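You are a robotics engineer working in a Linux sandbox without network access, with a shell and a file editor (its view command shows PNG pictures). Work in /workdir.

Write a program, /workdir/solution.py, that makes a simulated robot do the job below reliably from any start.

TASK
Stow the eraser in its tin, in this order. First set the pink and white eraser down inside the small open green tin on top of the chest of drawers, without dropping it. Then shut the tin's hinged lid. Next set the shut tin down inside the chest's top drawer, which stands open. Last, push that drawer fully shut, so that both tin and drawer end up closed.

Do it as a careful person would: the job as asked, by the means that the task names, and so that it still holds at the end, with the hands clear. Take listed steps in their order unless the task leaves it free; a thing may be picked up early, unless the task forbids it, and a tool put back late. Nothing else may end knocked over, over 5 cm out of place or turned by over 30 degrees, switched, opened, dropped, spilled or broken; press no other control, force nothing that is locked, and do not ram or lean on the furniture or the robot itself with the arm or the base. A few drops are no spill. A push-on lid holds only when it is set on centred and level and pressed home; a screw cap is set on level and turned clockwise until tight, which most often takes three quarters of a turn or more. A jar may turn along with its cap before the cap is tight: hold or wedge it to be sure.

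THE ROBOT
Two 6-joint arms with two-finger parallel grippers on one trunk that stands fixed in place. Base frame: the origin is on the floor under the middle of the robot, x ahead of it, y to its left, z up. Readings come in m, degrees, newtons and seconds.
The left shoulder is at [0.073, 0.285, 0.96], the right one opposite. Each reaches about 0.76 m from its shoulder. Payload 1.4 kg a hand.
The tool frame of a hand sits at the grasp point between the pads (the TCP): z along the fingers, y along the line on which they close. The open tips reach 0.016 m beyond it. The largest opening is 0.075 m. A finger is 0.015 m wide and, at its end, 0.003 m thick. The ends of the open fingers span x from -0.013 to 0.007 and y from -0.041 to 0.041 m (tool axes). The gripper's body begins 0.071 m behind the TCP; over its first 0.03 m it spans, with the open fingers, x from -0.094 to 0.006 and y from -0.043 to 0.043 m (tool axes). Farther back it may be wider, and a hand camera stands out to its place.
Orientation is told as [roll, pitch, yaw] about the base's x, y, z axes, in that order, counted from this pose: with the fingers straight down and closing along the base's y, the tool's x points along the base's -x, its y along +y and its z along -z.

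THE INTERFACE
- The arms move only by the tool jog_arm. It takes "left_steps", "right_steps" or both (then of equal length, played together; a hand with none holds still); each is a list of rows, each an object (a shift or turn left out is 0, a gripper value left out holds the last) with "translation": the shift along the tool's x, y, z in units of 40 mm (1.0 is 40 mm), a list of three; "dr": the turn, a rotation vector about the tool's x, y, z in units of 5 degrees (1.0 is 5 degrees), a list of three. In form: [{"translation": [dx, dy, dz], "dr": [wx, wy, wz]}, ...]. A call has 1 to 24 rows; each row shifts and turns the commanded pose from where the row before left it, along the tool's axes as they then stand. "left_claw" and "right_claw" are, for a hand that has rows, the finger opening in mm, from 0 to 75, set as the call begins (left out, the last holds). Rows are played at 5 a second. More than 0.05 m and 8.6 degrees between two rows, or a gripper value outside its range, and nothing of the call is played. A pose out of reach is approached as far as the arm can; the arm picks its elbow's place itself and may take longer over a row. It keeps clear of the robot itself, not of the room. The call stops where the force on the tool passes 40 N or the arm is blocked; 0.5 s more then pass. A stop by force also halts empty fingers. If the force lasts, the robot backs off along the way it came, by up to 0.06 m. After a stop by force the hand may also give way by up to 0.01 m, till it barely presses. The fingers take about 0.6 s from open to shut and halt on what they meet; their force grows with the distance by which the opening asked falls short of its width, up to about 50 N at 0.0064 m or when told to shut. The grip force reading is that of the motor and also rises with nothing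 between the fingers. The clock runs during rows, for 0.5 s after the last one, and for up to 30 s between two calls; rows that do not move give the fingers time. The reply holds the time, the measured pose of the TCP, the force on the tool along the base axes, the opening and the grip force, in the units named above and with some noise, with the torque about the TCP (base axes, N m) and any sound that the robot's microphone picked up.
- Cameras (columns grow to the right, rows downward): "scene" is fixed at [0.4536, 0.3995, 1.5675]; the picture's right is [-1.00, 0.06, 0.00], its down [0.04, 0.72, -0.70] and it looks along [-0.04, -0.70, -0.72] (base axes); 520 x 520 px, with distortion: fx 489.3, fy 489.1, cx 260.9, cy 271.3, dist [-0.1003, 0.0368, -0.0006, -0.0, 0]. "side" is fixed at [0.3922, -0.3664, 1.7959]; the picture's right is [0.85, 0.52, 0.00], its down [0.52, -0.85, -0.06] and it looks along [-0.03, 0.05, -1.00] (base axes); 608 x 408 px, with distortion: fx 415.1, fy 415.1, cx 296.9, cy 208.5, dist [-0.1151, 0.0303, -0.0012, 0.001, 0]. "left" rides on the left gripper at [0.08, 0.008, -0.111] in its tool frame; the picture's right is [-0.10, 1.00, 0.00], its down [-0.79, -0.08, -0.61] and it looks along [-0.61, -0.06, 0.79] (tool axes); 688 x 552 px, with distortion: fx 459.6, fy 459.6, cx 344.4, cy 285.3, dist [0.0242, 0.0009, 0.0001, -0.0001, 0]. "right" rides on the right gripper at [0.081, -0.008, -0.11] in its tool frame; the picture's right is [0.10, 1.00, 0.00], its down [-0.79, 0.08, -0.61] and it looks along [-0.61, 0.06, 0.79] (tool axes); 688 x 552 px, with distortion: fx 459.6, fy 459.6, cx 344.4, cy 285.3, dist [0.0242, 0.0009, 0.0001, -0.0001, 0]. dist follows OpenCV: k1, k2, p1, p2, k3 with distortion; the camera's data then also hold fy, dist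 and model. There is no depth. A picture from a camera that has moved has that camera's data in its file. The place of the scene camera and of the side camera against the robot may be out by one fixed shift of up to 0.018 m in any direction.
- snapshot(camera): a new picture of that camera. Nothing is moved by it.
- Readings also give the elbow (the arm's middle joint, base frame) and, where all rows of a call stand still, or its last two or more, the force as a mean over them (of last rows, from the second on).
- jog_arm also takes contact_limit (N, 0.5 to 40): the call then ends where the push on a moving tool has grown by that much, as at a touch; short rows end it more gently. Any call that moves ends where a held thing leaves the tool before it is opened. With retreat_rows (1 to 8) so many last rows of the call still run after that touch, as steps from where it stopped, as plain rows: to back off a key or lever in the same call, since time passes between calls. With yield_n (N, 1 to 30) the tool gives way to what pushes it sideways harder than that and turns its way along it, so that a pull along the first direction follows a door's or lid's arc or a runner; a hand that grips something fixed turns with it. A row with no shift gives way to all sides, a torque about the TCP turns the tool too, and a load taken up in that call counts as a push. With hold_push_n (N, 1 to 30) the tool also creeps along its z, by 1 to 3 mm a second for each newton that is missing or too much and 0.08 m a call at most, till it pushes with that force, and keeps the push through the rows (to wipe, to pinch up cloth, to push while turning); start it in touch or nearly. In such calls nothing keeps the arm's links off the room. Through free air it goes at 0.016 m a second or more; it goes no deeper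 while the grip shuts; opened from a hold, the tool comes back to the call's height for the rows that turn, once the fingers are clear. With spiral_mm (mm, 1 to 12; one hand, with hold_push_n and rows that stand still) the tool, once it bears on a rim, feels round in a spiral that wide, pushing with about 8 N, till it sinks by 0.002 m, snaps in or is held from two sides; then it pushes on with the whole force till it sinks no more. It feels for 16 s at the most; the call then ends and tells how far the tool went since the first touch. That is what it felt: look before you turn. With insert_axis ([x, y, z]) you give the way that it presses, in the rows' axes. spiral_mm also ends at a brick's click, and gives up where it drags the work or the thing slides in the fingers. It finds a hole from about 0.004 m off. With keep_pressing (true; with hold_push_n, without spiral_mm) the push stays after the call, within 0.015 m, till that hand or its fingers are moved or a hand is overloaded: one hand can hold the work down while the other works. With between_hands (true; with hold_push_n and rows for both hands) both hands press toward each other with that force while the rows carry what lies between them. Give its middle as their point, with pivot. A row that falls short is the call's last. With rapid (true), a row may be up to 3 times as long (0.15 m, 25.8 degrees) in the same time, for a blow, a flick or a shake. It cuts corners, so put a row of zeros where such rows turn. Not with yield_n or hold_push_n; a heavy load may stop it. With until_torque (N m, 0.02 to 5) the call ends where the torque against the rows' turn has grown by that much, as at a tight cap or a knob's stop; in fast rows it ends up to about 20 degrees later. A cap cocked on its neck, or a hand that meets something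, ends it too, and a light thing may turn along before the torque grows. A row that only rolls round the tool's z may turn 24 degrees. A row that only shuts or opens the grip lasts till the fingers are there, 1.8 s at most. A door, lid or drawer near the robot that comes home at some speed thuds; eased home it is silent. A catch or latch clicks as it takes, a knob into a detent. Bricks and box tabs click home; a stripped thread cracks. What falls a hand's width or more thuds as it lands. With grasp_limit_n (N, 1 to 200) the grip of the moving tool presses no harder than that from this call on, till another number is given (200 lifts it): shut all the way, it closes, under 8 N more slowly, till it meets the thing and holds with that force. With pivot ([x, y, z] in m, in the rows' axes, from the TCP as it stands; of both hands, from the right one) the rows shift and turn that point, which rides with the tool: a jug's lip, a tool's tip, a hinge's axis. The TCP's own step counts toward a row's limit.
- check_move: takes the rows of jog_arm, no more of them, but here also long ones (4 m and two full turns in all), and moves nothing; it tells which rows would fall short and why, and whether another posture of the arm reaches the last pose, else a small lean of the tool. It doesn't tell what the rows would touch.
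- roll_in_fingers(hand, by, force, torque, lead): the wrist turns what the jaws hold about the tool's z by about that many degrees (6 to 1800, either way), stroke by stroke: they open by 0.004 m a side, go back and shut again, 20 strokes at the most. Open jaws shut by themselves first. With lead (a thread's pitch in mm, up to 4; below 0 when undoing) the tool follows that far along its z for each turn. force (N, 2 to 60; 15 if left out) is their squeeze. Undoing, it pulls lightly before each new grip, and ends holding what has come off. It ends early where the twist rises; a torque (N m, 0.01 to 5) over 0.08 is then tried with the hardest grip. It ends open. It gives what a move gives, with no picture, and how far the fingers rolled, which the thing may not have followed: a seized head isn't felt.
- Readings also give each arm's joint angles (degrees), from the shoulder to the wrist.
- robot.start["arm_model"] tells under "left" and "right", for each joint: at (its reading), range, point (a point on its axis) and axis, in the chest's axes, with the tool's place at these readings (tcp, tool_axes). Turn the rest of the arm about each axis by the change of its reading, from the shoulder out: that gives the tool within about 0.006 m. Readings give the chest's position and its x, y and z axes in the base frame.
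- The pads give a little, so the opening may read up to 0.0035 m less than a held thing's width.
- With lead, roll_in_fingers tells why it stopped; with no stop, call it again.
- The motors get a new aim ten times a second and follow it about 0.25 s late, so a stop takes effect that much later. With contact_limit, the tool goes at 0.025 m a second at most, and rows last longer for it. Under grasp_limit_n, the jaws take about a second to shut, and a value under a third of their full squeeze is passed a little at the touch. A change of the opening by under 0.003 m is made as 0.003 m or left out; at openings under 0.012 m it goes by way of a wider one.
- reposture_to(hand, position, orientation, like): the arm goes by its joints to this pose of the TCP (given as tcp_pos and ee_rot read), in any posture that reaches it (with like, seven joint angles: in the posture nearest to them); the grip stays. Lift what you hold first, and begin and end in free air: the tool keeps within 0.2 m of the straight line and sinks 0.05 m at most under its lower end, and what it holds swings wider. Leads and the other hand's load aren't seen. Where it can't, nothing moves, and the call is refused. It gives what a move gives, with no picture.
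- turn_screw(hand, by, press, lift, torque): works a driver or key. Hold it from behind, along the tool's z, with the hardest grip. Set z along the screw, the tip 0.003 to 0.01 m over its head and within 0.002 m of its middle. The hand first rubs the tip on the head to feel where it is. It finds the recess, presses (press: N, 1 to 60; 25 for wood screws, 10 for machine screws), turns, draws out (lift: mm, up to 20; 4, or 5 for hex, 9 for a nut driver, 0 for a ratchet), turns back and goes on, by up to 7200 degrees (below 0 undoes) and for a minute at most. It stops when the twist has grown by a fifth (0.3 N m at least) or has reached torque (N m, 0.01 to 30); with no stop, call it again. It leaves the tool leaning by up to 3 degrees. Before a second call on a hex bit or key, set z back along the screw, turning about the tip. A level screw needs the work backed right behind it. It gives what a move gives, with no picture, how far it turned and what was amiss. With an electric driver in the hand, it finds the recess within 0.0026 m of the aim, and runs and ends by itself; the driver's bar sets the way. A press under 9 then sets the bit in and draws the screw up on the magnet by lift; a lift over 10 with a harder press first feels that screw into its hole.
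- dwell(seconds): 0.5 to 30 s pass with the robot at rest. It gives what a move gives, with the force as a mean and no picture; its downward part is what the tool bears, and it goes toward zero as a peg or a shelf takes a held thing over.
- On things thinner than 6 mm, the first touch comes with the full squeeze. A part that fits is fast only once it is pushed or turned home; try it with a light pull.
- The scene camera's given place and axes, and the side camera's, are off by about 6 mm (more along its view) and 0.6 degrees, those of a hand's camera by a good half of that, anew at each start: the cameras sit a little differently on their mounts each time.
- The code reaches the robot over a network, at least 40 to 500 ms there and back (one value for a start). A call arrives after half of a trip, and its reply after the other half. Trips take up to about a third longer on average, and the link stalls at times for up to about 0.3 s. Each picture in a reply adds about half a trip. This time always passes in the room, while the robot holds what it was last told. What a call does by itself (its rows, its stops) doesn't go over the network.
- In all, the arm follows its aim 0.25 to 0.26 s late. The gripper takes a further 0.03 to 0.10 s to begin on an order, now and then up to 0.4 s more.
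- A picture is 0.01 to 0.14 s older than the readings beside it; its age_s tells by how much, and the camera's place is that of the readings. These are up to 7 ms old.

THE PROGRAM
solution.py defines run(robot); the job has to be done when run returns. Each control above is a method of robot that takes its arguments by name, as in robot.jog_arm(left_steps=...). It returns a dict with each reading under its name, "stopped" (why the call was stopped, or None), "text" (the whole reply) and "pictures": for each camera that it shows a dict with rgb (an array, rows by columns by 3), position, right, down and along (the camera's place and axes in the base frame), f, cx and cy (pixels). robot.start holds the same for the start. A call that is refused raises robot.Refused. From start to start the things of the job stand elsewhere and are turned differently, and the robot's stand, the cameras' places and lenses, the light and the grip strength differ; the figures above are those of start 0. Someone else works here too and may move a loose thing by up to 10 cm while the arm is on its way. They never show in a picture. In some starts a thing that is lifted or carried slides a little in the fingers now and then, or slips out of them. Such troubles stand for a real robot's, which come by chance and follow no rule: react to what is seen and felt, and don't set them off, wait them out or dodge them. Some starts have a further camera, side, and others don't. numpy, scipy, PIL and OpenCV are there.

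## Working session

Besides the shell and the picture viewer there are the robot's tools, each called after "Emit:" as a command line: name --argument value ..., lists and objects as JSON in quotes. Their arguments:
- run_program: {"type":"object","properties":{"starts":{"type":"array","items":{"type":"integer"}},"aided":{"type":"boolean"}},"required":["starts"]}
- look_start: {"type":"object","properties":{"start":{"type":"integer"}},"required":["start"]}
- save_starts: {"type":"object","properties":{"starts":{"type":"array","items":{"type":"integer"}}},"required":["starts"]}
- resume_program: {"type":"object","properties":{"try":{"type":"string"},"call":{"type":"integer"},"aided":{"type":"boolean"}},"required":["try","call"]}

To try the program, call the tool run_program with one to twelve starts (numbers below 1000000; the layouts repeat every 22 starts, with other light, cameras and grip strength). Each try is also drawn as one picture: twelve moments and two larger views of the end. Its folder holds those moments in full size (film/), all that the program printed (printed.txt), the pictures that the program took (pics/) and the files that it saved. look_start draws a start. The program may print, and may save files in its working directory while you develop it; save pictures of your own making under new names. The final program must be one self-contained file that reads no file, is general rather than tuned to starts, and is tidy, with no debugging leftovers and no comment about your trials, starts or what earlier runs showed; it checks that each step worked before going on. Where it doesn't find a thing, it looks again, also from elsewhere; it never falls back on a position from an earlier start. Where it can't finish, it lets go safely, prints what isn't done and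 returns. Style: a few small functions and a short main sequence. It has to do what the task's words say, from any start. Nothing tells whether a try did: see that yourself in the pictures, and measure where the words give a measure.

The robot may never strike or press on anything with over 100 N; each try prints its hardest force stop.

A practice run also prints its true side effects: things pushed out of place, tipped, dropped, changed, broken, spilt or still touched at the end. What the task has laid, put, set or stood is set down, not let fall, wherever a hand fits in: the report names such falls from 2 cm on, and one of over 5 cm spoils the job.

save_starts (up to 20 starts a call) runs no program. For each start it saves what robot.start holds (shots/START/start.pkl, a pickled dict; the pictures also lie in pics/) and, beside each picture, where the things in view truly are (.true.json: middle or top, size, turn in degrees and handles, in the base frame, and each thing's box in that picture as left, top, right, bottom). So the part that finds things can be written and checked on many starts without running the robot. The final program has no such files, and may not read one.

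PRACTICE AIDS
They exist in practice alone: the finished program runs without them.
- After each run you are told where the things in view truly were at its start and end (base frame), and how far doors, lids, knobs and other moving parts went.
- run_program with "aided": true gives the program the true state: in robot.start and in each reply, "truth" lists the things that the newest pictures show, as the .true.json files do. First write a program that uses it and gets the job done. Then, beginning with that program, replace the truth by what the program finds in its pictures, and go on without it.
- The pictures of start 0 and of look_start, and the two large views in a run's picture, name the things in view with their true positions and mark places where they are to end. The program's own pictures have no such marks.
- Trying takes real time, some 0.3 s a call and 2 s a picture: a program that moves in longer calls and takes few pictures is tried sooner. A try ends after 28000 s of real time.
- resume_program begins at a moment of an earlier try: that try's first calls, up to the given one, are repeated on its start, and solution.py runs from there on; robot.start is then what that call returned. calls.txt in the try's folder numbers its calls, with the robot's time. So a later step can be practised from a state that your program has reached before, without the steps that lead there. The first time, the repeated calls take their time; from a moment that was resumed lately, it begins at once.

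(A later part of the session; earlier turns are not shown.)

```bash
cd /workdir; cat src/a_geom.py src/b_vision.py
```

```text
"""Stow the eraser in its tin, shut the lid, set the tin in the drawer and push the drawer shut.

Lengths are in metres and angles in degrees; a pose is a 4 x 4 matrix.
"""
import functools
import itertools
import math

import cv2
import numpy as np
from scipy.fft import irfft2, rfft2
from scipy.spatial.transform import Rotation


class Trouble(Exception):
    """Something went otherwise than planned."""


# ---------------------------------------------------------------- geometry

def pose(x=0.0, y=0.0, z=0.0, roll=0.0, pitch=0.0, yaw=0.0):
    """A shift, and turns about the fixed x, y and z axes in that order."""
    a, b, c = math.radians(roll), math.radians(pitch), math.radians(yaw)
    sa, ca, sb, cb, sc, cc = math.sin(a), math.cos(a), math.sin(b), math.cos(b), math.sin(c), math.cos(c)
    return np.array([[cb * cc, sa * sb * cc - ca * sc, ca * sb * cc + sa * sc, x],
                     [cb * sc, sa * sb * sc + ca * cc, ca * sb * sc - sa * cc, y],
                     [-sb, sa * cb, ca * cb, z],
                     [0.0, 0.0, 0.0, 1.0]])


def unpose(frame):
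    return np.r_[frame[:3, 3], Rotation.from_matrix(frame[:3, :3]).as_euler("xyz", degrees=True)]


def carry(frame, points):
    return np.asarray(points) @ frame[:3, :3].T + frame[:3, 3]


def step_between(a, b):
    """Shift and rotation vector that lead from pose a to pose b, in a's axes."""
    step = inv(a) @ b
    return step[:3, 3], np.degrees(cv2.Rodrigues(step[:3, :3].copy())[0].ravel())


def up(frame, height):
    return pose(z=height) @ frame


def ramp(value, zero, one):
    return np.clip((value - zero) / (one - zero), 0, 1)


def wrap(angle, period=360):
    return (angle + period / 2) % period - period / 2


inv = np.linalg.inv
DOWN = pose(pitch=180)


class Box:
    """A box with rounded upright corners and, if asked, a rounded foot and brim."""

    def __init__(self, xs, ys, zs, corner=0.0, foot=0.0, brim=0.0):
        self.low, self.high = np.transpose([xs, ys, zs])
        self.centre, self.half = (self.high + self.low) / 2, (self.high - self.low) / 2
        self.corner = corner
        around = np.radians(np.linspace(0, 90, 4) + np.c_[0:360:90]).ravel()
        quarter = np.repeat([[1, 1], [-1, 1], [-1, -1], [1, -1]], 4, axis=0)
        rings = []
        for side, radius in ((-1, foot), (1, brim)):
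            for tilt in np.radians([0, 45, 90]):
                out = (corner - radius * (1 - np.sin(tilt))) * np.c_[np.cos(around), np.sin(around)]
                height = side * (self.half[2] - radius * (1 - np.cos(tilt)))
                rings.append(np.c_[quarter * (self.half[:2] - corner) + out, np.full(16, height)])
        self.points = self.centre + np.unique(np.vstack(rings).round(6), axis=0)

    def distance(self, points):
        """Distance of the points from the surface, below zero inside."""
        x, y, z = (np.abs(points - self.centre) - self.half + [self.corner, self.corner, 0]).T
        flat = np.hypot(x.clip(0), y.clip(0)) + np.maximum(x, y).clip(max=0) - self.corner
        return np.hypot(flat.clip(0), z.clip(0)) + np.maximum(flat, z).clip(max=0)


# ---------------------------------------------------------------- shapes of the things

CHEST_HEIGHT = 0.80
# The chest's frame sits in the middle of its top's front edge, x pointing into the chest.
CHEST_TOP = Box((0, 0.448), (-0.4, 0.4), (-0.019, 0))
DRAWER_FRONT = Box((0.013, 0.030), (-0.39, 0.39), (-0.19, -0.0244))
DRAWER_FLOOR = -0.147
DRAWER_WALLS = [Box((0.030, 0.042), (-0.356, 0.356), (-0.19, -0.055)),
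                Box((0.030, 0.4), (-0.356, -0.3435), (-0.19, -0.055)),
                Box((0.030, 0.4), (0.3435, 0.356), (-0.19, -0.055))]
TIN = Box((-0.0369, 0.0369), (-0.0245, 0.0245), (0, 0.026), 0.0076, foot=0.004)
TIN_FLOOR = 0.002
HINGE = pose(0, 0.025, 0.026)
LID = Box((-0.0372, 0.0372), (-0.0499, -0.0001), (0.0005, 0.0083), 0.0035, 0.003, 0.003)
LID_OPEN = 105
ERASER = Box((-0.0275, 0.0275), (-0.012, 0.012), (0, 0.012))
PINK_PART = Box((-0.008, 0.0279), (-0.0121, 0.0121), (0, 0.0126))
SHAPES = {"tin": [TIN], "eraser": [PINK_PART],
          "mug": [Box((-0.04, 0.04), (-0.04, 0.04), (0, 0.095), 0.04)],
          "stapler": [Box((-0.07, 0.07), (-0.015, 0.015), (0.035, 0.053), 0.008)],
          "bowl": [Box((-0.078, 0.078), (-0.078, 0.078), (0, 0.061), 0.078, foot=0.03)]}
# Faces that do not show the thing's colour, each with the way it looks.
BLANKS = {"eraser": (PINK_PART.points[PINK_PART.points[:, 0] < 0], (-1, 0, 0)),
          "mug": (Box((-0.035, 0.035), (-0.035, 0.035), (0.095, 0.095), 0.035).points, (0, 0, 1))}
TRACKED = ("tin", "eraser")


def parts(name, state):
    """The boxes of a thing, each with its pose. A state is a pose's six numbers and the lid's angle or rubber's squash."""
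    frame = pose(*state[:6])
    if name == "tin":
        return [(frame, TIN), (frame @ HINGE @ pose(roll=-state[6]), LID)]
    return [(frame @ np.diag([1, 1 - state[6], 1, 1]), box) for box in SHAPES[name]]


def bulk(name, state):
    """Like parts, but with the whole eraser instead of its pink part."""
    return [(pose(*state[:6]), ERASER)] if name == "eraser" else parts(name, state)


def corners(name, state):
    return np.vstack([carry(frame, box.points) for frame, box in bulk(name, state)])


# ---------------------------------------------------------------- shape of the robot

PLATFORM = Box((-0.06, 0.17), (-0.42, 0.42), (0.84, 0.9))
COLUMN = Box((-0.07, 0.07), (-0.07, 0.07), (0, 1.6), 0.07)
SHOULDER = {"left": pose(0.06, 0.3, 0.96), "right": pose(0.06, -0.3, 0.96)}
UPPER_ARM, FOREARM, WRIST, TOOL = 0.264, (-0.06, 0.245), 0.074, pose(0.044, 0, 0.1663)
JOINT_RANGE = np.array([[-140, -88, 25, -88, -88, -118], [140, 118, 175, 88, 88, 118]])
FINGER_TIP = 0.0154
# Sections of a finger in the tool frame: z, back and front x, thickness.
FINGER = [(FINGER_TIP, -0.006, 0.0051, 0.0028), (-0.008, -0.029, 0.005, 0.0071),
          (-0.030, -0.060, 0.0065, 0.018), (-0.045, -0.098, 0.0065, 0.025), (-0.07, -0.098, 0.0065, 0.025)]


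def links(hand, q):
    """Poses of the shoulder, elbow, forearm's end, wrist and tool."""
    shoulder = SHOULDER[hand] @ pose(yaw=q[0]) @ pose(0.02, pitch=q[1])
    elbow = shoulder @ pose(z=UPPER_ARM, pitch=q[2])
    forearm = elbow @ pose(FOREARM[0], 0, FOREARM[1], pitch=q[3])
    wrist = forearm @ pose(z=WRIST, roll=q[4])
    return shoulder, elbow, forearm, wrist, wrist @ pose(yaw=q[5]) @ TOOL


def joints_for(hand, tool):
    """Joint angles that give this pose of the tool, or None if it is too far away."""
    wrist = inv(SHOULDER[hand]) @ tool @ inv(TOOL)
    swing = math.degrees(math.atan2(wrist[1, 3], wrist[0, 3]))
    m = pose(yaw=-swing) @ wrist
    lean = math.atan2(m[0, 2], m[2, 2])
    x, z = m[0, 3] - 0.02 - WRIST * math.sin(lean), m[2, 3] - WRIST * math.cos(lean)
    forearm = math.hypot(*FOREARM)
    bend = (x * x + z * z - UPPER_ARM ** 2 - forearm ** 2) / (2 * UPPER_ARM * forearm)
    if abs(bend) >= 1:
        return None
    bend = math.acos(bend)
    lift = math.atan2(x, z) - math.atan2(forearm * math.sin(bend), UPPER_ARM + forearm * math.cos(bend))
    bend -= math.atan2(*FOREARM)
    angles = [lift, bend, lean - lift - bend, -math.asin(np.clip(m[1, 2], -1, 1)), math.atan2(m[1, 0], m[1, 1])]
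    return np.r_[swing, np.degrees(angles[:2]), wrap(np.degrees(angles[2:]))]


def finger_corners(side, width, sections):
    return np.array([[x, side * (width / 2 + y), z] for z, back, front, thickness in sections
                     for x in (back, front) for y in (0, thickness)])


def fingertips(width):
    return np.vstack([finger_corners(side, width, FINGER[:2]) for side in (-1, 1)])


# ---------------------------------------------------------------- pictures

class Picture:
    """A picture with its lens, its camera's stated frame and believed place, and a map of each thing's colour."""

    def __init__(self, camera, data):
        self.camera = camera
        self.frame = np.vstack([np.c_[data["right"], data["down"], data["along"], data["position"]], [0, 0, 0, 1]])
        self.place = self.frame
        self.focal = np.array([data["f"], data.get("fy", data["f"])])
        self.middle = np.array([data["cx"], data["cy"]])
        self.dist = np.array(data.get("dist", np.zeros(5)), float)
        self.rgb = cv2.GaussianBlur(data["rgb"].astype(np.float32), (0, 0), 0.8)
        self.size = np.array(self.rgb.shape[1::-1])
        self.clear = np.ones(self.rgb.shape[:2], np.float32)
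        self.colour = colour_maps(cv2.GaussianBlur(self.rgb, (0, 0), 0.8))

    def pixels(self, points):
        """Pixels of points given in the camera's frame."""
        x, y = (points[:, :2] / points[:, 2:].clip(0.01)).clip(-2, 2).T
        k1, k2, p1, p2 = self.dist[:4]
        r = x * x + y * y
        gain = 1 + r * (k1 + r * k2)
        return self.middle + self.focal * np.stack([x * gain + 2 * p1 * x * y + p2 * (r + 2 * x * x),
                                                    y * gain + 2 * p2 * x * y + p1 * (r + 2 * y * y)], axis=1)

    def point_at(self, camera, pixel, height):
        """Where the ray of a pixel comes down to a height, seen from this pose of the camera."""
        flat = cv2.undistortPoints(np.reshape((pixel - self.middle) / self.focal, (1, 1, 2)), np.eye(3), self.dist)
        ray = camera[:3, :3] @ np.r_[flat.ravel(), 1]
        return camera[:3, 3] + ray * (height - camera[2, 3]) / min(ray[2], -0.05)


def colour_maps(rgb):
    """How well each pixel fits each thing, judged against the wood: the commonest bright colour that is not pink."""
    red, green, blue = np.moveaxis(rgb + 4, -1, 0)
    b, light = np.log(blue / green), rgb.mean(axis=-1)
    a = np.log(red / green) + 0.22 * b
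    bright = light >= np.percentile(light, 55)
    counts, a_bins, b_bins = np.histogram2d(a[bright], b[bright], (35, 45), [(-0.2, 0.15), (-0.5, -0.05)],
                                            weights=np.exp(-10 * a[bright]))
    i, j = np.unravel_index(cv2.GaussianBlur(counts, (0, 0), 1.5).argmax(), counts.shape)
    a, b = a - float(a_bins[i] + 0.005), b - float(b_bins[j] + 0.005)
    lime, crimson = ramp(1.1 * a - b, -0.06, 0.02), ramp(a, 0.35, 0.55)
    return {"tin": ramp(-a, 0.1, 0.26) * lime,
            "mug": ramp(-a, 0.15, 0.35) * ramp(-b, 0.05, 0.2) * (1 - 0.55 * lime),
            "bowl": ramp(-a, 0.1, 0.2) * ramp(b, 0, 0.1),
            "stapler": crimson,
            "eraser": ramp(a, 0.05, 0.13) * ramp(b, -0.3, -0.2) * (1 - crimson),
            "finger": -np.log(light + 5),
            "chest": np.log(((red + green) / 2 - blue).clip(0) + 0.1 * light + 4)}


def sample(image, pixels, outside=None):
    x, y = np.moveaxis(np.atleast_2d(pixels).astype(np.float32), -1, 0)
    border = cv2.BORDER_REPLICATE if outside is None else cv2.BORDER_CONSTANT
    return cv2.remap(image, np.atleast_2d(x).copy(), np.atleast_2d(y).copy(), cv2.INTER_LINEAR, None, border, outside or 0)


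def paint(image, pixels, value):
    cv2.fillConvexPoly(image, cv2.convexHull(np.int32(pixels * 8)), value, cv2.LINE_8, 3)


def chest_edges(eye, count):
    """Edges of the shut chest seen from a point in its frame: (1 if on the drawer else 0, points, way to the wood)."""
    depth, width, thickness = 2 * CHEST_TOP.half
    (outer, _, _), (inner, _, top) = DRAWER_FRONT.low, DRAWER_FRONT.high
    across = np.outer(np.linspace(-0.48, 0.48, count), [0, width, 0])
    along = np.outer(np.linspace(0.03, 0.97, count // 2), [depth, 0, 0])
    return [(0, across - [0, 0, thickness * (eye[0] < 0)], (1, 0, 0)),
            (0, across[::3] + [depth, 0, 0], (-1, 0, 0)),
            (0, along - [0, width / 2, thickness * (eye[1] < -width / 2)], (0, 1, 0)),
            (0, along + [0, width / 2, -thickness * (eye[1] > width / 2)], (0, -1, 0)),
            (1, across + [inner, 0, top], (-1, 0, 0)),
            (1, across[::2] + [outer, 0, top], (1, 0, 0))]


# The chest is sought on a ground plan: its cell size, its cells a side, the rim kept round the search, and its middle.
CELL, PLAN, RIM, PLAN_MIDDLE = 0.005, 440, 120, np.array([0.45, 0.0, CHEST_HEIGHT])


def wood_slope(picture, height):
    """How steeply the picture turns to wood along x and y of the ground plan, at this height above the chest's top."""
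    points = PLAN_MIDDLE + np.c_[CELL * (np.mgrid[:PLAN, :PLAN].reshape(2, -1).T - PLAN / 2), np.full(PLAN ** 2, height)]
    pixels = picture.pixels(carry(inv(picture.place), points)).reshape(PLAN, PLAN, 2)
    wood = cv2.GaussianBlur(sample(picture.colour["chest"], pixels), (0, 0), 0.8)
    woody = ramp(cv2.dilate(wood, np.ones((5, 5))) - np.percentile(picture.colour["chest"], 80), -0.9, -0.3)
    rays = picture.place[:3, 3] - points
    free = PLATFORM.distance(points + rays * (PLATFORM.high[2] - points[:, 2:]) / rays[:, 2:]).reshape(PLAN, PLAN) > 0.03
    return np.float32(np.gradient(wood) * woody * free * sample(picture.clear, pixels, 0))


def edge_votes(pictures, turn, slope):
    """For each place of a chest turned like this, how well its top's and its shut drawer's edges show."""
    size = PLAN - 2 * RIM
    votes = np.zeros((2, size, size), np.float32)
    for picture in pictures:
        for part, points, way in chest_edges(carry(turn.T, picture.place[:3, 3] - PLAN_MIDDLE), 60):
            dx, dy = slope(picture, points[0, 2])
            x, y, _ = map(float, carry(turn, way))
            edge = np.tanh(11 * (x * dx + y * dy - np.abs(y * dx - x * dy)).clip(0))
            for i, j in np.rint(carry(turn, points)[:, :2] / CELL).astype(int) + RIM:
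                votes[part] += edge[i:i + size, j:j + size]
    return votes


def find_chest(pictures, yaws):
    """The chest's pose and its drawer's opening at which the most of its edges show in these pictures."""
    slope, best, state = functools.lru_cache(None)(wood_slope), 50, None
    for yaw in yaws:
        turn = pose(yaw=yaw)
        top, drawer = edge_votes(pictures, turn, slope)
        for opening in np.arange(0.1, 0.28, CELL):
            total = top + np.roll(drawer, np.rint(opening * turn[:2, 0] / CELL).astype(int), axis=(0, 1))
            _, score, _, (j, i) = cv2.minMaxLoc(total)
            if score > best:
                place = PLAN_MIDDLE + CELL * np.array([i + RIM - PLAN / 2, j + RIM - PLAN / 2, 0])
                best, state = score, np.r_[place, 0, 0, yaw, opening]
    if state is None:
        raise Trouble("the chest is not to be seen")
    return state
```

```bash
cd /workdir; cat src/c_match.py src/d_scene.py
```

```text
def likely_places(picture, camera, name):
    """Places on the chest's top or in its drawer where a patch of about the thing's colour and size shows."""
    box, mask = SHAPES[name][0], np.uint8(picture.colour[name] * picture.clear > 0.5)
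    _, _, stats, middles = cv2.connectedComponentsWithStats(cv2.morphologyEx(mask, cv2.MORPH_CLOSE, np.ones((5, 5))))
    for (pixel, area), floor in itertools.product(zip(middles[1:], stats[1:, 4]), (0, DRAWER_FLOOR)):
        x, y, _ = picture.point_at(camera, pixel, box.centre[2])
        point = picture.point_at(camera, pixel, floor + box.centre[2])
        size = area * (np.linalg.norm(point - camera[:3, 3]) / picture.focal[0]) ** 2 / np.prod(2 * box.half[:2])
        in_sight = x < 0.02 and -0.15 < point[0] < 0.15 and name in TRACKED if floor else -0.03 < x < 0.48
        if in_sight and abs(y) < 0.43 and area > 20 and 0.1 < size < 4:
            yield np.r_[point[:2], floor]


def match_outline(picture, camera, name, states, least_seen):
    """Slide each state's silhouette over the colour map, near where it falls: (score, best state moved there)."""
    eye = inv(camera)
    points = np.vstack([carry(frame, box.points) for frame, box in parts(name, states[0])])
    middle = np.r_[states[0][:2], points[:, 2].mean()]
    pixel = picture.pixels(carry(eye, [middle]))[0]
    zoom = 26 * np.linalg.norm(middle - camera[:3, 3]) / picture.focal[0] / np.linalg.norm(points - middle, axis=1).max()
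    window = pixel + (np.dstack(np.mgrid[:112, :112][::-1]) - 56) / zoom
    clear = sample(picture.clear, window, 0)
    spectra = rfft2([(2 * sample(picture.colour[name], window) - 1) * clear, clear])
    best = (0, states[0])
    for state in states:
        inside = np.zeros((72, 72), np.float32)
        for frame, box in parts(name, state):
            paint(inside, (picture.pixels(carry(eye @ frame, box.points)) - pixel) * zoom + 36, 1)
        if name in BLANKS:
            face, way = BLANKS[name]
            frame = eye @ pose(*state[:6])
            if frame[:3, :3] @ way @ carry(frame, face[0]) < 0:
                paint(inside, (picture.pixels(carry(frame, face)) - pixel) * zoom + 36, 0)
        ring = cv2.dilate(inside, np.ones((11, 11))) - inside
        if name == "tin":
            inside -= 0.8 * cv2.erode(inside, np.ones((11, 11)))
        template = (inside / max(inside.sum(), 1) - ring / max(ring.sum(), 1)) / 2
        match, seen = irfft2(spectra * rfft2([template, np.abs(template)], clear.shape).conj())[:, :41, :41]
        _, score, _, shift = cv2.minMaxLoc(match / seen.clip(least_seen))
        if score > best[0]:
            best = score, np.r_[picture.point_at(camera, pixel + (np.array(shift) - 20) / zoom, middle[2])[:2], state[2:]]
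    return best


def match_any_turn(picture, camera, name, place):
    """The thing's best match near a place, at first in coarse steps of its turn and its lid, then in fine ones."""
    coarse, fine = ((LID_OPEN, 50, 0), range(0, LID_OPEN + 1, 15)) if name == "tin" else ((0,), (0,))
    states = [np.r_[place, 0, 0, yaw, lid] for yaw in range(0, 360, 12) for lid in coarse]
    score, state = match_outline(picture, camera, name, states, 0.9)
    if score < 0.4:
        return score, state
    states = [np.r_[state[:5], state[5] + yaw, lid] for yaw in (0, -4, 4, -8, 8, 180, 176, 184) for lid in fine]
    return match_outline(picture, camera, name, states, 0.9)


def whiteness(picture, frame):
    """How much the end of an eraser in this pose looks white rather than like bare wood; nan if it is hidden."""
    spots = picture.pixels(carry(frame, [[x, y, 0.012] for x in (-0.023, -0.018, -0.013) for y in (-0.006, 0, 0.006)]))
    if sample(picture.clear, spots, 0).mean() < 0.6:
        return math.nan
    _, points, inward = outline(picture, [(frame, ERASER.points)])
    end = points[:, 0] < -0.012
    rim = picture.pixels(carry(frame, points[end]))
    inside, outside, top = (np.log(sample(picture.rgb, pixels)[0] + 4) for pixels in (rim + 2 * inward[end], rim - 2 * inward[end], spots))
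    return 10 * np.median(top[:, 2] - top[:, 1]) + math.log(np.abs(inside - outside).mean() + 0.01) / 2


def right_way_round(picture, camera, state, leaning):
    """The eraser's state, turned round about its pink part if the other end is by more than this leaning the white one."""
    other = np.r_[unpose(pose(*state[:6]) @ pose(2 * PINK_PART.centre[0], yaw=180)), 0]
    this, that = (whiteness(picture, inv(camera) @ pose(*option[:6])) for option in (state, other))
    return state if np.nan_to_num(this - that) + leaning >= 0 else other


def outline(picture, solids):
    """Points along the silhouette of convex solids: (solid's index, point in its frame, inward way in the picture)."""
    hulls, found = [], []
    for frame, points in solids:
        pixels = picture.pixels(carry(frame, points)).astype(np.float32)
        order = cv2.convexHull(pixels, returnPoints=False).ravel()
        order = np.r_[order, order[0]]
        hulls.append((pixels[order], points[order]))
    for index, (pixels, points) in enumerate(hulls):
        steps = np.diff(pixels, axis=0)
        run = np.r_[0, np.cumsum(np.linalg.norm(steps, axis=1))]
        for at in np.arange(1, run[-1], max(3, run[-1] / 100)):
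            i = np.searchsorted(run, at) - 1
            share = (at - run[i]) / (run[i + 1] - run[i])
            pixel = tuple(map(float, pixels[i] + share * steps[i]))
            if all(cv2.pointPolygonTest(other, pixel, True) < -4 for other, _ in hulls if other is not pixels):
                found.append((index, *(points[i] + share * (points[i + 1] - points[i])),
                              *(steps[i, ::-1] * [-1, 1] / (run[i + 1] - run[i]))))
    found = np.reshape(found, (-1, 6))
    return found[:, 0].astype(int), found[:, 1:4], found[:, 4:]


def snap_to_edges(picture, name, clear, pixels, inward, reach):
    """Find the edge near each pixel, after the common shift that suits all best: (edge pixels, which were found)."""
    offsets = np.arange(-reach - 7, reach + 8)
    line = pixels[:, None] + offsets[:, None] * inward[:, None]
    sideways = inward[:, None, ::-1] * [1.5, -1.5]
    rgb, colour = (sum(sample(image, line + k * sideways) for k in (-1, 0, 1)) / 3
                   for image in (picture.rgb, picture.colour[name]))
    slope = np.linalg.norm(rgb[:, 4:-2] - rgb[:, 2:-4], axis=-1)
    strength = np.sqrt(slope * ramp(colour[:, 6:] - colour[:, :-6], 0.1, 0.6))
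    clear = sample(clear, line, 0)
    strength *= np.minimum(clear[:, 6:], clear[:, :-6])
    offsets, rows = offsets[3:-3], np.arange(len(pixels))
    shifts = np.mgrid[-reach:reach + 1, -reach:reach + 1].reshape(2, -1).T
    shifts = shifts[np.linalg.norm(shifts, axis=1) <= reach]
    blurred = cv2.GaussianBlur(strength, (0, 1), 1 + reach / 8)
    votes = blurred[rows, np.rint(shifts @ inward.T).astype(int) + reach + 4].sum(axis=1)
    expected = inward @ shifts[np.argmax(votes * (1 - 0.2 * np.sum(shifts ** 2, axis=1) / reach ** 2))]
    peaks = (slope[:, 1:-1] >= slope[:, :-2]) & (slope[:, 1:-1] >= slope[:, 2:])
    weight = strength[:, 1:-1] * peaks * np.exp(-((offsets[1:-1] - expected[:, None]) / (3 + reach / 3)) ** 2)
    at = weight.argmax(axis=1) + 1
    before, peak, after = (slope[rows, at + k] for k in (-1, 0, 1))
    offset = offsets[at] + np.clip((after - before) / np.maximum(4 * peak - 2 * before - 2 * after, 1e-6), -0.5, 0.5)
    return pixels + offset[:, None] * inward, weight.max(axis=1) > 1.5


# ---------------------------------------------------------------- what is known about the scene

# One row of seven numbers each: errors of the joint readings, of the hand camera's mount, of the single view and of
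# the fixed cameras; then the chest in the base frame, and the things in the chest's frame or in the hand that holds them.
ROWS = ["joints", "mount", "view", "scene", "side", "chest", "tin", "eraser", "mug", "stapler", "bowl"]
ROW = {name: index for index, name in enumerate(ROWS)}
# How far a row may change when a thing is nudged, is moved, slides in the fingers, or has its lid turned.
NUDGED, MOVED = [0.007, 0.007, 0, 0, 0, 8], [0.1, 0.1, 0, 0, 0, 90]
SLID, TURNED = [0.01, 0, 0.01, 0, 15, 0], [0, 0, 0, 0, 0, 0, 40]
# How well a thing has to match to be believed in a new place.
LEAST_SCORE = {"tin": 0.69, "eraser": 0.76, "mug": 0.58, "stapler": 0.6, "bowl": 0.6}


def spread(name, sigmas):
    """A covariance with these standard deviations in one row."""
    table = np.zeros((len(ROWS), 7))
    table[ROW[name], :len(sigmas)] = sigmas
    return np.diag(table.ravel() ** 2)


def place_points(frames, part, points):
    return np.einsum("nij,nj->ni", np.array(frames)[part, :3], np.c_[points, np.ones(len(points))])


def distance_moved(name, before, after):
    return np.linalg.norm(corners(name, before) - corners(name, after), axis=1).max()


class Scene:
    """A Kalman filter that fits the things, and the arm's and cameras' errors, to the edges in each picture."""

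    def __init__(self):
        self.mean, self.cov = np.zeros((len(ROWS), 7)), None
        self.known, self.seen, self.steady, self.shut_away = set(), set(), set(), set()
        self.held = self.arm = None

    def restart(self, chest):
        """Forget the things and doubt the arm and the cameras anew, with the chest in this state."""
        self.cov = (spread("joints", [3] * 6) + spread("mount", [0.003, 0.003, 0.005] + [0.3] * 3)
                    + spread("scene", [0.015] * 3 + [0.6] * 3) + spread("side", [0.015] * 3 + [0.6] * 3))
        self.known = set()
        self.reset("chest", chest, [0.02, 0.03, 0, 0, 0, 2, 0.02])

    def __getitem__(self, name):
        return self.mean[ROW[name]]

    def frame(self, name):
        return pose(*self[name][:6])

    def tool(self):
        return inv(self.frame("chest")) @ links(self.arm.hand, self.arm.q + self["joints"][:6])[-1]

    def reset(self, name, state, sigmas):
        """Start a row's estimate afresh."""
        row = slice(7 * ROW[name], 7 * ROW[name] + 7)
        self.cov[row] = self.cov[:, row] = 0
        self.cov += spread(name, sigmas)
        self.mean[ROW[name]] = state
        self.known.add(name)

    def take(self, name):
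        """The thing rides with the hand from now on; the fingers have centred it."""
        x, _, z, roll, pitch, yaw = unpose(inv(self.tool() @ DOWN) @ self.frame(name))
        last, doubt = (0.03, 0.02) if name == "eraser" else (self[name][6], 0)
        self.reset(name, [x, 0, z, roll, pitch, yaw, last],
                   [0.0015, 0.001, 0.0015, 1.5 + abs(roll) / 2, 2, 1.5 + abs(wrap(yaw, 90)) / 2, doubt])
        self.held = name

    def leave(self, floor):
        """The held thing lies on a floor below the hand from now on."""
        name, self.held = self.held, None
        x, y, _, _, _, yaw = unpose(self.tool() @ DOWN @ self.frame(name))
        last, doubt = (0, 0) if name == "eraser" else (self[name][6], 2)
        self.reset(name, [x, y, floor, 0, 0, yaw, last], [0.004, 0.004, 0.001, 0, 0, 5, doubt])

    def poses(self, picture, mean):
        """True pose of the picture's camera, and of the tool if it carries that camera, in the chest's frame."""
        base, view = inv(pose(*mean[ROW["chest"], :6])), pose(*mean[ROW["view"], :6])
        if picture.camera in ROW:
            return base @ picture.frame @ pose(*mean[ROW[picture.camera], :6]) @ view, None
        true, read = (links(self.arm.hand, self.arm.q + k * mean[ROW["joints"], :6])[-1] for k in (1, 0))
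        tool = base @ true @ inv(read) @ picture.frame @ inv(self.arm.mount) @ view
        return tool @ self.arm.mount @ pose(*mean[ROW["mount"], :6]), tool

    def frames(self, picture, mean, names):
        """For each name, the poses of its parts in the camera's frame."""
        camera, tool = self.poses(picture, mean)
        eye, frames = inv(camera), {}
        for name in names:
            if name == "finger":
                frames[name] = [eye @ tool] * 2
            elif name == "chest":
                frames[name] = [eye, eye @ pose(-mean[ROW[name], 6])]
            else:
                parent = eye @ tool @ DOWN if name == self.held else eye
                frames[name] = [parent @ frame for frame, _ in parts(name, mean[ROW[name]])]
        return frames

    def hide_hand(self, picture):
        """Mark what the fingers and the held thing cover. Returns the masks for these two themselves."""
        camera, tool = self.poses(picture, self.mean)
        eye, hidden = inv(camera) @ tool, np.zeros(picture.clear.shape, np.uint8)
        grow = np.ones((11, 11) if "finger" in self.known else (41, 41))
        for side, i in itertools.product((-1, 1), range(3)):
            paint(hidden, picture.pixels(carry(eye, finger_corners(side, self.arm.width, FINGER[i:i + 2]))), 1)
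        hidden[410:] = hidden[:12, 290:400] = 1
        masks = {"finger": np.ones_like(picture.clear), self.held: np.float32(1 - cv2.dilate(hidden, grow))}
        if self.held:
            for frame, box in bulk(self.held, self[self.held]):
                paint(hidden, picture.pixels(carry(eye @ DOWN @ frame, box.points)), 1)
        picture.clear[:] = 1 - cv2.dilate(hidden, grow)
        return masks

    def spot(self, picture, name):
        """The state in which a thing shows, where it was or at another patch of its colour; None if it does not show."""
        camera, _ = self.poses(picture, self.mean)
        last, known = self[name], name in self.known
        best, found = LEAST_SCORE[name], None
        self.scores[name] = 0
        if known and carry(inv(camera), last[:3])[2] > 0.05:
            score, state = match_outline(picture, camera, name, [last + [0, 0, 0, 0, 0, yaw, 0] for yaw in (0, -6, 6)], 0.45)
            if score > 0.58 and distance_moved(name, last, state) < 0.015:
                best, found = max(best, score + 0.08), state
                self.scores[name] = score
        if best < 0.95:
            for place in likely_places(picture, camera, name):
                if not known or math.dist(place[:2], last[:2]) < 0.2:
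                    score, state = match_any_turn(picture, camera, name, place)
                    if score > best:
                        best, found = score, state
                        self.scores[name] = -score
        if found is None:
            return None
        if name == "eraser":
            found = right_way_round(picture, camera, found, 0.7 * known * math.cos(math.radians(found[5] - last[5])))
        period = 180 if name == "tin" and found[6] < 8 else 360
        return np.r_[found[:5], last[5] + wrap(found[5] - last[5], period), found[6]]

    def first_guess(self, picture, trusted):
        """Spot the things: (their names, estimate with them where they show, what may have changed since last time)."""
        starts, doubts = {}, []
        self.scores = {}
        settled = self.known - set(TRACKED) if picture.camera in ROW else set()
        for name in sorted(SHAPES.keys() - self.shut_away - settled - {self.held}):
            state = self.spot(picture, name)
            if state is None:
                continue
            if name not in TRACKED:
                self.reset(name, state, [])
                continue
            starts[name] = state
            if name not in self.known or abs(state[2] - self[name][2]) > 0.05:
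                self.reset(name, state, MOVED + [10 * (name == "tin")])
            elif name not in trusted:
                doubts.append(spread(name, NUDGED if distance_moved(name, self[name], state) < 0.015 else MOVED))
            if abs(state[6] - self[name][6]) > 7:
                doubts.append(spread(name, TURNED))
        guess = np.array([starts.get(name, self[name]) for name in ROWS])
        if self.held and picture.camera not in ROW:
            return [*starts, self.held], guess, doubts + [spread(self.held, SLID)]
        return list(starts), guess, doubts

    def edge_points(self, picture, name, frames):
        """Points on the edges that a thing should show: (part, point in that part's frame, inward way in the picture)."""
        if name == "chest":
            edges = chest_edges(inv(frames[0])[:3, 3], 60 if picture.camera in ROW else 120)
            part = np.concatenate([[rides] * len(points) for rides, points, _ in edges])
            points = np.vstack([points for _, points, _ in edges])
            ways = np.vstack([[way] * len(points) for _, points, way in edges])
            pixels, along, across = (picture.pixels(place_points(frames, part, points + 0.001 * step))
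                                     for step in (0, np.cross(ways, [0, 0, 1]), ways))
            inward = (along - pixels)[:, ::-1] * [1, -1]
            inward *= np.sign(np.sum(inward * (across - pixels), axis=1))[:, None]
            return part, points, inward / (np.linalg.norm(inward, axis=1)[:, None] + 1e-9)
        solids = ([finger_corners(side, self.arm.width, FINGER[:2]) for side in (-1, 1)] if name == "finger"
                  else [box.points for _, box in parts(name, self[name])])
        part, points, inward = outline(picture, list(zip(frames, solids)))
        keep = points[:, 2] > (-0.006 if name == "finger" else -1)
        if name == "eraser":
            # Towards the white end, only the pink part's top edge shows.
            seam = points[:, 0] < PINK_PART.low[0] + 1e-5
            keep = ~seam | (np.abs(points[:, 1]) < PINK_PART.half[1] - 1e-5)
            points[seam, 2] = PINK_PART.high[2]
        return part[keep], points[keep], inward[keep]

    def marks(self, picture, name, frames, clear, reach):
        """Pair points on a thing's edges with the edges in the picture: (part, point, way across, pixel found)."""
        part, points, inward = self.edge_points(picture, name, frames)
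        local = place_points(frames, part, points)
        pixels = picture.pixels(local)
        keep = (local[:, 2] > 0.05) & np.all((pixels > 0) & (pixels < picture.size), axis=1)
        if keep.any():
            pixels[keep], keep[keep.copy()] = snap_to_edges(picture, name, clear, pixels[keep], inward[keep], reach)
        return part[keep], points[keep], inward[keep], pixels[keep]

    def measure(self, picture, mean, names, masks, reach):
        """Misfit of the edges at this estimate, its slope against the estimate, and whose edge each is."""
        frames = self.frames(picture, mean, names)
        wide = {"finger": 3, self.held: 3, "chest": 3} if reach > 4 else {}
        marks = {name: self.marks(picture, name, frames[name], masks.get(name, picture.clear), reach * wide.get(name, 1))
                 for name in names}

        def misfit(estimate):
            frames = self.frames(picture, estimate, names)
            return np.concatenate([np.sum((picture.pixels(place_points(frames[name], part, points)) - found) * inward, axis=1)
                                   for name, (part, points, inward, found) in marks.items()])

        error = misfit(mean)
        slope = np.zeros((len(error), mean.size))
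        for index in np.flatnonzero(np.diag(self.cov)):
            nudged = mean.copy()
            nudged.flat[index] += 1e-5
            slope[:, index] = (misfit(nudged) - error) / 1e-5
        self.debug = marks
        return error, slope, np.repeat(names, [len(mark[0]) for mark in marks.values()])

    def solve(self, doubts, guess, error, slope):
        """The Kalman step with these doubts added to the prior: (cost, mean, covariance)."""
        cov = self.cov + sum(doubts)
        surprise = -error - slope @ (self.mean - guess).ravel()
        basis, slope = np.linalg.qr(slope)
        surprise = basis.T @ surprise
        total = inv(slope @ cov @ slope.T + np.eye(len(slope)))
        gain = cov @ slope.T @ total
        keep = np.eye(len(cov)) - gain @ slope
        cost = surprise @ total @ surprise + 15 * len(doubts)
        return cost, self.mean + (gain @ surprise).reshape(guess.shape), keep @ cov @ keep.T + gain @ gain.T

    def update(self, picture, trusted=frozenset()):
        """Take in a picture. Afterwards `seen` holds what it showed and `steady` what of that had not moved."""
        on_hand = picture.camera not in ROW
        self.reset("view", 0, [0.0012] * 3 + [0.25] * 3)
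        self.cov += spread("joints", [0.1 * on_hand] * 6)
        masks = self.hide_hand(picture) if on_hand else {}
        things, guess, doubts = self.first_guess(picture, trusted)
        names = things + ["finger"] * (on_hand and "finger" not in self.known)
        self.seen = self.steady = set()
        for reach, scale in ((12, 4), (10, 3), (8, 2), (4, 1), (3, 0.7)):
            error, slope, owner = self.measure(picture, guess, names + ["chest"] * (reach < 12 or not things), masks, reach)
            if len(error) < 10:
                return
            counts = np.sum(owner == owner[:, None], axis=1)
            weight = 1 / ((1 + (owner == "chest")) * np.sqrt(1 + counts / 40))
            left = error * (reach <= 4)
            for _ in range(3):
                robust = weight / np.sqrt(1 + (left / scale) ** 2)
                rows = error * robust, slope * robust[:, None]
                left = error + slope @ (self.solve(doubts, guess, *rows)[1] - guess).ravel()
            choices = itertools.chain(*(itertools.combinations(doubts, n) for n in range(len(doubts) + 1)))
            cost, guess, cov = min((self.solve(choice, guess, *rows) for choice in choices), key=lambda fit: fit[0])
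        fits = {name: np.sum((owner == name) & (np.abs(left) < 1.2)) for name in set(owner)}
        self.fit = {name: (int(np.sum(owner == name)), int(fits[name])) for name in fits}
        self.costs = int(cost)
        self.seen = {name for name in fits if fits[name] > (10 if on_hand else 5)}
        self.steady = self.seen - {name for name in things if distance_moved(name, self[name], guess[ROW[name]]) > 0.005}
        self.mean, self.cov = guess, cov
        picture.place = self.frame("chest") @ self.poses(picture, self.mean)[0]
        if fits.get("finger", 0) > 50:
            self.known.add("finger")
```

```bash
cd /workdir; cat src/e_arm.py src/f_plans.py
```

```text
# ---------------------------------------------------------------- moving the arm

class Arm:
    """Drives one arm through joint angles, making up for the friction in its joints."""

    FRICTION = np.array([0.17, 0.5, 0.27, 0.2, 0.2, 0.25])

    def __init__(self, robot, hand):
        self.robot, self.hand = robot, hand
        self.read(robot.start)
        self.aim, self.claw = self.tool, 75
        self.way, self.bias = np.zeros(6), np.zeros(6)
        self.mount = inv(self.tool) @ Picture(hand, robot.start["pictures"][hand]).frame

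    def read(self, reply):
        self.tool = pose(*reply[self.hand + "_tcp_pos"], *reply[self.hand + "_ee_rot"]) @ DOWN
        self.q = joints_for(self.hand, self.tool)
        self.width = reply[self.hand + "_gripper_width"]
        self.force = np.array(reply[self.hand + "_ft_force"])

    def jog(self, rows, **options):
        """Play the rows; tells why they were stopped, if they were."""
        for first in range(0, len(rows), 24):
            steps = {self.hand + "_steps": rows[first:first + 24], self.hand + "_claw": self.claw}
            reply = self.robot.jog_arm(**steps, **options)
            self.read(reply)
            if reply["stopped"]:
                self.aim = self.tool
                return reply["stopped"]
        return None

    def follow(self, waypoints, speed=0.15, touching=False, **options):
        """Go through these joint readings. In free air, learn from how far short of the last one the arm rests."""
        rows, last = [], self.q
        for q in between(self.hand, [self.q, *waypoints], speed / 5):
            self.way = np.where(np.abs(q - last) > 0.04, np.sign(q - last), self.way)
            aim = links(self.hand, q + self.bias + self.way * self.FRICTION)[-1]
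            shift, turn = step_between(self.aim, aim)
            rows.append({"translation": (shift / 0.04).tolist(), "dr": (turn / 5).tolist()})
            self.aim, last = aim, q
        stopped = self.jog(rows + [{}], **options)
        if not stopped and not touching:
            if np.abs(last - self.q).max() > 5:
                self.aim = self.tool
                return "the arm fell short of its aim"
            self.bias += (last - self.q).clip(-0.7, 0.7)
        return stopped

    def grip(self, width, **options):
        if self.claw != 1000 * width:
            self.claw = 1000 * width
            self.jog([{}] * 6, **options)


def between(hand, waypoints, step):
    """Joint angles along straight joint moves, with the tool going at most about this far from one to the next."""
    path = []
    for a, b in zip(waypoints, waypoints[1:]):
        tools = [links(hand, q)[-1] for q in np.linspace(a, b, 5)]
        shift, turn = np.linalg.norm([step_between(*pair) for pair in zip(tools, tools[1:])], axis=2).max(axis=0)
        count = math.ceil(4 * max(shift / step, turn / min(6.5, 300 * step), 0.01))
        path += list(np.linspace(a, b, count + 1)[1:])
    return path


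# ---------------------------------------------------------------- planning

BEHIND_CHEST = Box((0.45, 1), (-1, 1), (-1, 1))
MUG_HANDLE_SWEEP = Box((-0.078, 0.078), (-0.078, 0.078), (0.015, 0.085), 0.078)
TIN_WALLS = [Box((-0.04, 0.04), (0.0225, 0.0275), (0, 0.026)), Box((-0.04, 0.04), (-0.0275, -0.0225), (0, 0.026)),
             Box((0.035, 0.04), (-0.025, 0.025), (0, 0.026)), Box((-0.04, -0.035), (-0.025, 0.025), (0, 0.026))]


def hand_spheres(width):
    """Spheres (x, y, z, radius) that cover the hand with a little to spare, in the tool frame."""
    z, back, front, thickness = np.array(FINGER[::-1]).T
    spheres = [(x, side * (width / 2 + y), level, np.interp(level, (-0.07, -0.01), (0.003, 0)))
               for level in np.linspace(-0.07, FINGER_TIP, 15) for side in (-1, 1)
               for x in np.linspace(np.interp(level, z, back), np.interp(level, z, front), 7)
               for y in (0, np.interp(level, z, thickness))]
    spheres += [(x, y, level, 0.013) for x in np.linspace(-0.09, -0.003, 6) for y in np.linspace(-0.033, 0.033, 5)
                for level in (-0.07, -0.095)]
    spheres += [(-0.044, 0, level, 0.036) for level in np.linspace(-0.19, -0.11, 4)]
    spheres += [(x, 0, -0.118, 0.016) for x in (0.01, 0.035, 0.06)] + [(0.085, 0, -0.118, 0.034)]
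    return np.array(spheres)


class Planner:
    """Checks poses of the tool, given in the chest's frame, for reach and for room."""

    def __init__(self, scene, width, without=None, opening=None):
        self.hand, self.chest, self.tool = scene.arm.hand, scene.frame("chest"), scene.tool()
        self.offsets = scene["joints"][:6].copy()
        self.shoulder = (inv(self.chest) @ SHOULDER[self.hand])[:3, 3]
        self.spheres = hand_spheres(width)
        drawer = pose(-scene["chest"][6] if opening is None else -opening)
        self.mug = scene.frame("mug") if "mug" in scene.known else pose(z=-1)
        self.boxes = [(pose(), CHEST_TOP, 0), (pose(), BEHIND_CHEST, 0.02)]
        self.boxes += [(inv(self.chest), box, 0.02) for box in (PLATFORM, COLUMN)]
        self.boxes += [(drawer, box, 0.001) for box in [DRAWER_FRONT, *DRAWER_WALLS]]
        for name in scene.known & set(SHAPES) - {scene.held, without, "eraser"}:
            for frame, box in parts(name, scene[name]):
                self.boxes += [(frame, wall, 0 if name == "tin" else 0.012) for wall in (TIN_WALLS if box is TIN else [box])]
        load = carry(DOWN, corners(scene.held, scene[scene.held])[::3]) if scene.held else np.zeros((0, 3))
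        self.load = np.c_[load, np.zeros(len(load))]

    def joints(self, tool, margin):
        """Joint readings that bring the tool there and stay this far inside their ranges, or None."""
        q = joints_for(self.hand, self.chest @ tool)
        if q is None or np.any(np.abs(q - self.offsets - JOINT_RANGE.mean(axis=0)) > np.ptp(JOINT_RANGE, axis=0) / 2 - margin):
            return None
        return q - self.offsets

    def room(self, path, loaded=False):
        """The least distance between the arm and the things around it along these joint readings."""
        spheres = np.vstack([self.spheres, self.load]) if loaded else self.spheres
        centres, radii = [], []
        for q in path:
            _, elbow, forearm, _, tool = inv(self.chest) @ links(self.hand, q + self.offsets)
            centres += [carry(tool, spheres[:, :3]), np.linspace(elbow[:3, 3], forearm[:3, 3], 5),
                        carry(forearm, [(-0.05, 0, WRIST), (-0.08, 0, WRIST)])]
            radii += [spheres[:, 3], [0.045] * 5, [0.038] * 2]
        centres, radii = np.vstack(centres), np.concatenate(radii)
        handle, *gaps = [(box.distance(carry(inv(frame), centres)) - radii).min() - margin
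                         for frame, box, margin in [(self.mug, MUG_HANDLE_SWEEP, 0), *self.boxes]]
        # The mug's handle may point any way: where it might be is shunned, but not ruled out.
        return min(max(handle, handle / 40), *gaps)

    def choose(self, options, path_of, wanted):
        """Of (cost, ...) options, the cheapest whose path is in reach and has room: (cost, first pose of that path)."""
        best = (math.inf, None)
        for cost, *details in sorted(options, key=lambda option: option[0]):
            if cost >= best[0]:
                break
            tools = path_of(*details)
            path = list(itertools.takewhile(lambda q: q is not None, (self.joints(tool, 4) for tool in tools)))
            if len(path) == len(tools):
                room = self.room(path)
                cost += 5000 * max(wanted - room, 0) + min(np.linalg.norm(step_between(self.tool, tools[0])[1]), 20) / 8
                if room > -0.001 and cost < best[0]:
                    best = cost, tools[0]
        return best

    def bearing(self, point):
        x, y = point[:2] - self.shoulder[:2]
        return math.degrees(math.atan2(y, x))

    def leaned(self, tool, angle):
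        """The pose with the fingers swung this far away from the shoulder."""
        outward = pose(*tool[:3, 3], yaw=self.bearing(tool[:3, 3]))
        return outward @ pose(pitch=-angle) @ inv(outward) @ tool

    def raised(self, tool, height):
        """The pose lifted to at least this height, leaning as little as its reach allows."""
        leaning = (self.leaned(up(tool, max(height - tool[2, 3], 0)), angle) for angle in sorted(range(-30, 50), key=abs))
        return next((option for option in leaning if self.joints(option, 3) is not None), tool)

    def straight(self, start, goal):
        """Waypoints that keep the tool on the straight line, unless it has to turn far."""
        shift, turn = step_between(start, goal)
        count = math.ceil(np.linalg.norm(shift) / 0.025 + 1e-6) if np.linalg.norm(turn) < 45 else 1
        waypoints = []
        for share in np.linspace(0, 1, count + 1)[1:]:
            step = pose(*share * shift)
            step[:3, :3] = cv2.Rodrigues(np.radians(share * turn))[0]
            waypoints.append(self.joints(start @ step, 0))
        if waypoints[-1] is None:
            raise Trouble("a pose is out of reach")
        return [q for q in waypoints if q is not None]

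    def route(self, q, goal):
        """Waypoints from the present readings to the goal, no higher than is needed to clear everything."""
        routes = [self.straight(self.tool, goal)]
        enough = min(self.room([q, routes[0][-1]], True) - 0.002, 0.015)
        rooms = [self.room(between(self.hand, [q, *routes[0]], 0.008), True)]
        for height in (0.04, 0.06, 0.08, 0.11, 0.14, 0.17):
            if rooms[-1] > enough:
                break
            start, end = self.raised(self.tool, height), self.raised(goal, height)
            routes.append(self.straight(self.tool, start) + self.straight(start, end)[-1:] + self.straight(end, goal))
            rooms.append(self.room(between(self.hand, [q, *routes[-1]], 0.008), True))
        if max(rooms) < min(enough, 0) - 0.003:
            raise Trouble("the way is blocked")
        return routes[np.argmax(rooms)]


# ---------------------------------------------------------------- where to grip, set down and push

# For each thing: its body, how far above its underside the fingertips take it, and how much wider they open to let go.
BODY = {"eraser": ERASER, "tin": TIN}
TIP_HEIGHT = {"eraser": 0.004, "tin": 0.008}
PLAY = {"eraser": 0.0025, "tin": 0.007}
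DETOUR = 100


def floor_under(point):
    return 0 if point[0] > 0 else DRAWER_FLOOR


def span(name, in_hand):
    """The size of a thing between the fingers, given its pose in the tool frame."""
    return 2 * BODY[name].half[np.abs(in_hand[1, :3]).argmax()]


def resting(name, in_hand, frame):
    """The tool holding a thing at a frame, lifted till neither the thing nor a fingertip is lower than that frame."""
    tool = frame @ inv(in_hand)
    points = np.vstack([carry(in_hand, BODY[name].points), fingertips(span(name, in_hand) + PLAY[name]) + [0, 0, 0.001]])
    return up(tool, frame[2, 3] - carry(tool, points)[:, 2].min())


def place_in_tin(scene, name, in_hand):
    """The best pose of the tool for setting a thing down in the tin: (cost, pose or None)."""
    def path_of(yaw, pitch, roll, aside):
        tool = resting(name, in_hand, scene.frame("tin") @ pose(0, -aside, TIN_FLOOR, yaw=yaw) @ pose(roll=roll, pitch=pitch))
        return [tool, up(tool, 0.035)]

    options = [(2 * abs(pitch) + abs(roll) + 500 * aside, yaw, pitch, roll, aside) for yaw in (0, 180)
               for pitch in range(-15, 16, 5) for roll in range(-24, 25, 4) for aside in (0, 0.003)]
    return Planner(scene, span(name, in_hand) + PLAY[name] + 0.0015).choose(options, path_of, 0.002)


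def place_in_drawer(scene, name, in_hand):
    """The same for the middle of the gap between the drawer's front wall and the chest's top."""
    def path_of(y, yaw, pitch, roll):
        tool = resting(name, in_hand, pose(gap, y, DRAWER_FLOOR, yaw=yaw) @ pose(roll=roll, pitch=pitch))
        return [up(tool, height) for height in (0, 0.03, 0.06, 0.11, 0.16)]

    gap = (DRAWER_WALLS[0].high[0] - scene["chest"][6]) / 2
    options = [(20 * abs(y + 0.12) + 2 * abs(pitch) + 2 * abs(roll), y, yaw, pitch, roll) for y in np.arange(-0.25, 0.01, 0.05)
               for yaw in (90, -90) for pitch in range(-12, 13, 4) for roll in range(-8, 9, 4)]
    return Planner(scene, span(name, in_hand) + PLAY[name], without=name).choose(options, path_of, 0.004)


def place_on_top(scene, name, in_hand):
    """The same for a free spot on the chest's top where the thing is easy to pick up again."""
    def path_of(x, y, yaw):
        tool = resting(name, in_hand, pose(x, y, yaw=yaw))
        return [tool, up(tool, 0.03)]

    planner, options = Planner(scene, span(name, in_hand) + PLAY[name]), []
    others = [scene[other][:2] for other in scene.known & set(SHAPES) - scene.shut_away - {name}]
    for x, y, yaw in itertools.product(np.arange(0.05, 0.3, 0.03), np.arange(-0.35, -0.1, 0.03), range(0, 360, 20)):
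        if all(math.dist(other, (x, y)) > 0.105 for other in others):
            far = max(math.dist(planner.shoulder[:2], (x, y)) - 0.42, 0)
            askew = abs(wrap(yaw - planner.bearing(np.array([x, y])), 180))
            options.append((200 * far + askew / 6 + 50 * math.dist(planner.tool[:2, 3], (x, y)), x, y, yaw))
    return planner.choose(options, path_of, 0.002)


def grip_on(name, yaw, pitch, roll):
    """The tool across a thing, in that thing's frame, with the pads a little behind its middle."""
    turn = pose(yaw=yaw) @ pose(roll=roll) @ pose(pitch=pitch) @ DOWN
    lowest = carry(turn, fingertips(open_width(name, inv(turn))))[:, 2].min()
    x, y, _ = carry(turn, (-0.006, 0, FINGER_TIP - 0.006))
    return pose(-x, -y, TIP_HEIGHT[name] - lowest) @ turn


def open_width(name, in_hand):
    return min(span(name, in_hand) + 0.022, 0.075)


def plan_grip(scene, name, place):
    """The best grip from which a thing can be set down in its place; else one for fetching it nearer first."""
    def path_of(*angles):
        tool = scene.frame(name) @ grip_on(name, *angles)
        return [tool, up(tool, 0.03)]

    def choose(options, yaw):
        return Planner(scene, open_width(name, pose(yaw=yaw))).choose(options, path_of, 0.003)

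    plans = [(math.inf, None)]
    for pitch in sorted(range(-45, 46, 5), key=abs):
        cost, tool = choose([(abs(pitch) / 3 + 1.5 * abs(roll), yaw, pitch, roll) for yaw in (0, 180) for roll in range(-16, 17, 4)], 0)
        if cost < min(plan[0] for plan in plans):
            plans.append((cost + place(scene, name, inv(tool) @ scene.frame(name))[0], tool))
    if min(plan[0] for plan in plans) > DETOUR:
        for side in (0, 90) if name == "eraser" else (0,):
            plans.append(choose([(DETOUR + abs(pitch) / 6 + abs(roll) + abs(skew), side + yaw + skew, pitch, roll)
                                 for yaw in (0, 180) for skew in range(-20, 21, 10)
                                 for pitch in range(-60, 61, 6) for roll in range(-30, 31, 6)], side))
    return min(plans, key=lambda plan: plan[0])


def lid_path(scene, tool):
    """Poses of the shut fingers, turned like this tool: from behind the lid, round the hinge and onto the shut lid."""
    turn = pose(*-tool[:3, 3]) @ tool
    tips = [(0, 0.036, 0.034)] + [(0, 0.04 * math.cos(a), 0.04 * math.sin(a)) for a in np.radians(np.linspace(60, 168, 10))]
    return [pose(*tip) @ turn @ pose(z=-FINGER_TIP) for tip in carry(scene.frame("tin") @ HINGE, tips)]


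def plan_lid(scene):
    """The best pose of the shut fingers behind the open lid."""
    def path_of(yaw, lean):
        path = lid_path(scene, planner.leaned(scene.frame("tin") @ pose(yaw=yaw) @ DOWN, lean))
        q = planner.joints(path[0], 0)
        return path + [up(path[0], 0.03)] if q is not None and planner.room([q]) > 0.003 else [pose(z=-9)]

    planner = Planner(scene, 0)
    options = [(lean + abs(wrap(yaw, 180)) / 6, yaw, lean) for yaw in range(0, 360, 15) for lean in range(0, 61, 5)]
    return Planner(scene, 0, without="tin").choose(options, path_of, 0.003)


def drawer_face(opening):
    return DRAWER_FRONT.low[0] - opening


def pushing(opening, y, spin, tilt):
    """The tool with its shut fingertips against the drawer's front, when the drawer stands this far open."""
    turn = pose(pitch=-tilt) @ pose(yaw=spin) @ DOWN
    tips = carry(turn, fingertips(0))
    return pose(drawer_face(opening) - tips[:, 0].max(), y, -0.07 - tips[:, 2].min()) @ turn


def plan_push(scene):
    """Poses from a little before the drawer's front to where it is shut, each leaning as near to 50 degrees as it may."""
    openings = np.linspace(scene["chest"][6] + 0.025, 0, 6)
    planners = [Planner(scene, 0, opening=opening - 0.007) for opening in openings]
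    best = (math.inf, None)
    for y, spin in itertools.product((0, -0.06, 0.06, -0.12, 0.12), range(0, 360, 30)):
        cost, path = 150 * abs(y), []
        for opening, planner in zip(openings, planners):
            if cost < best[0]:
                extra, tool = planner.choose([(abs(tilt - 50) / 5, tilt) for tilt in range(10, 81, 10)],
                                             lambda tilt: [pushing(opening - ahead, y, spin, tilt) for ahead in (0, 0.001)], 0.004)
                cost, path = cost + extra, path + [tool]
        if cost < best[0]:
            best = cost, path
    return best
```

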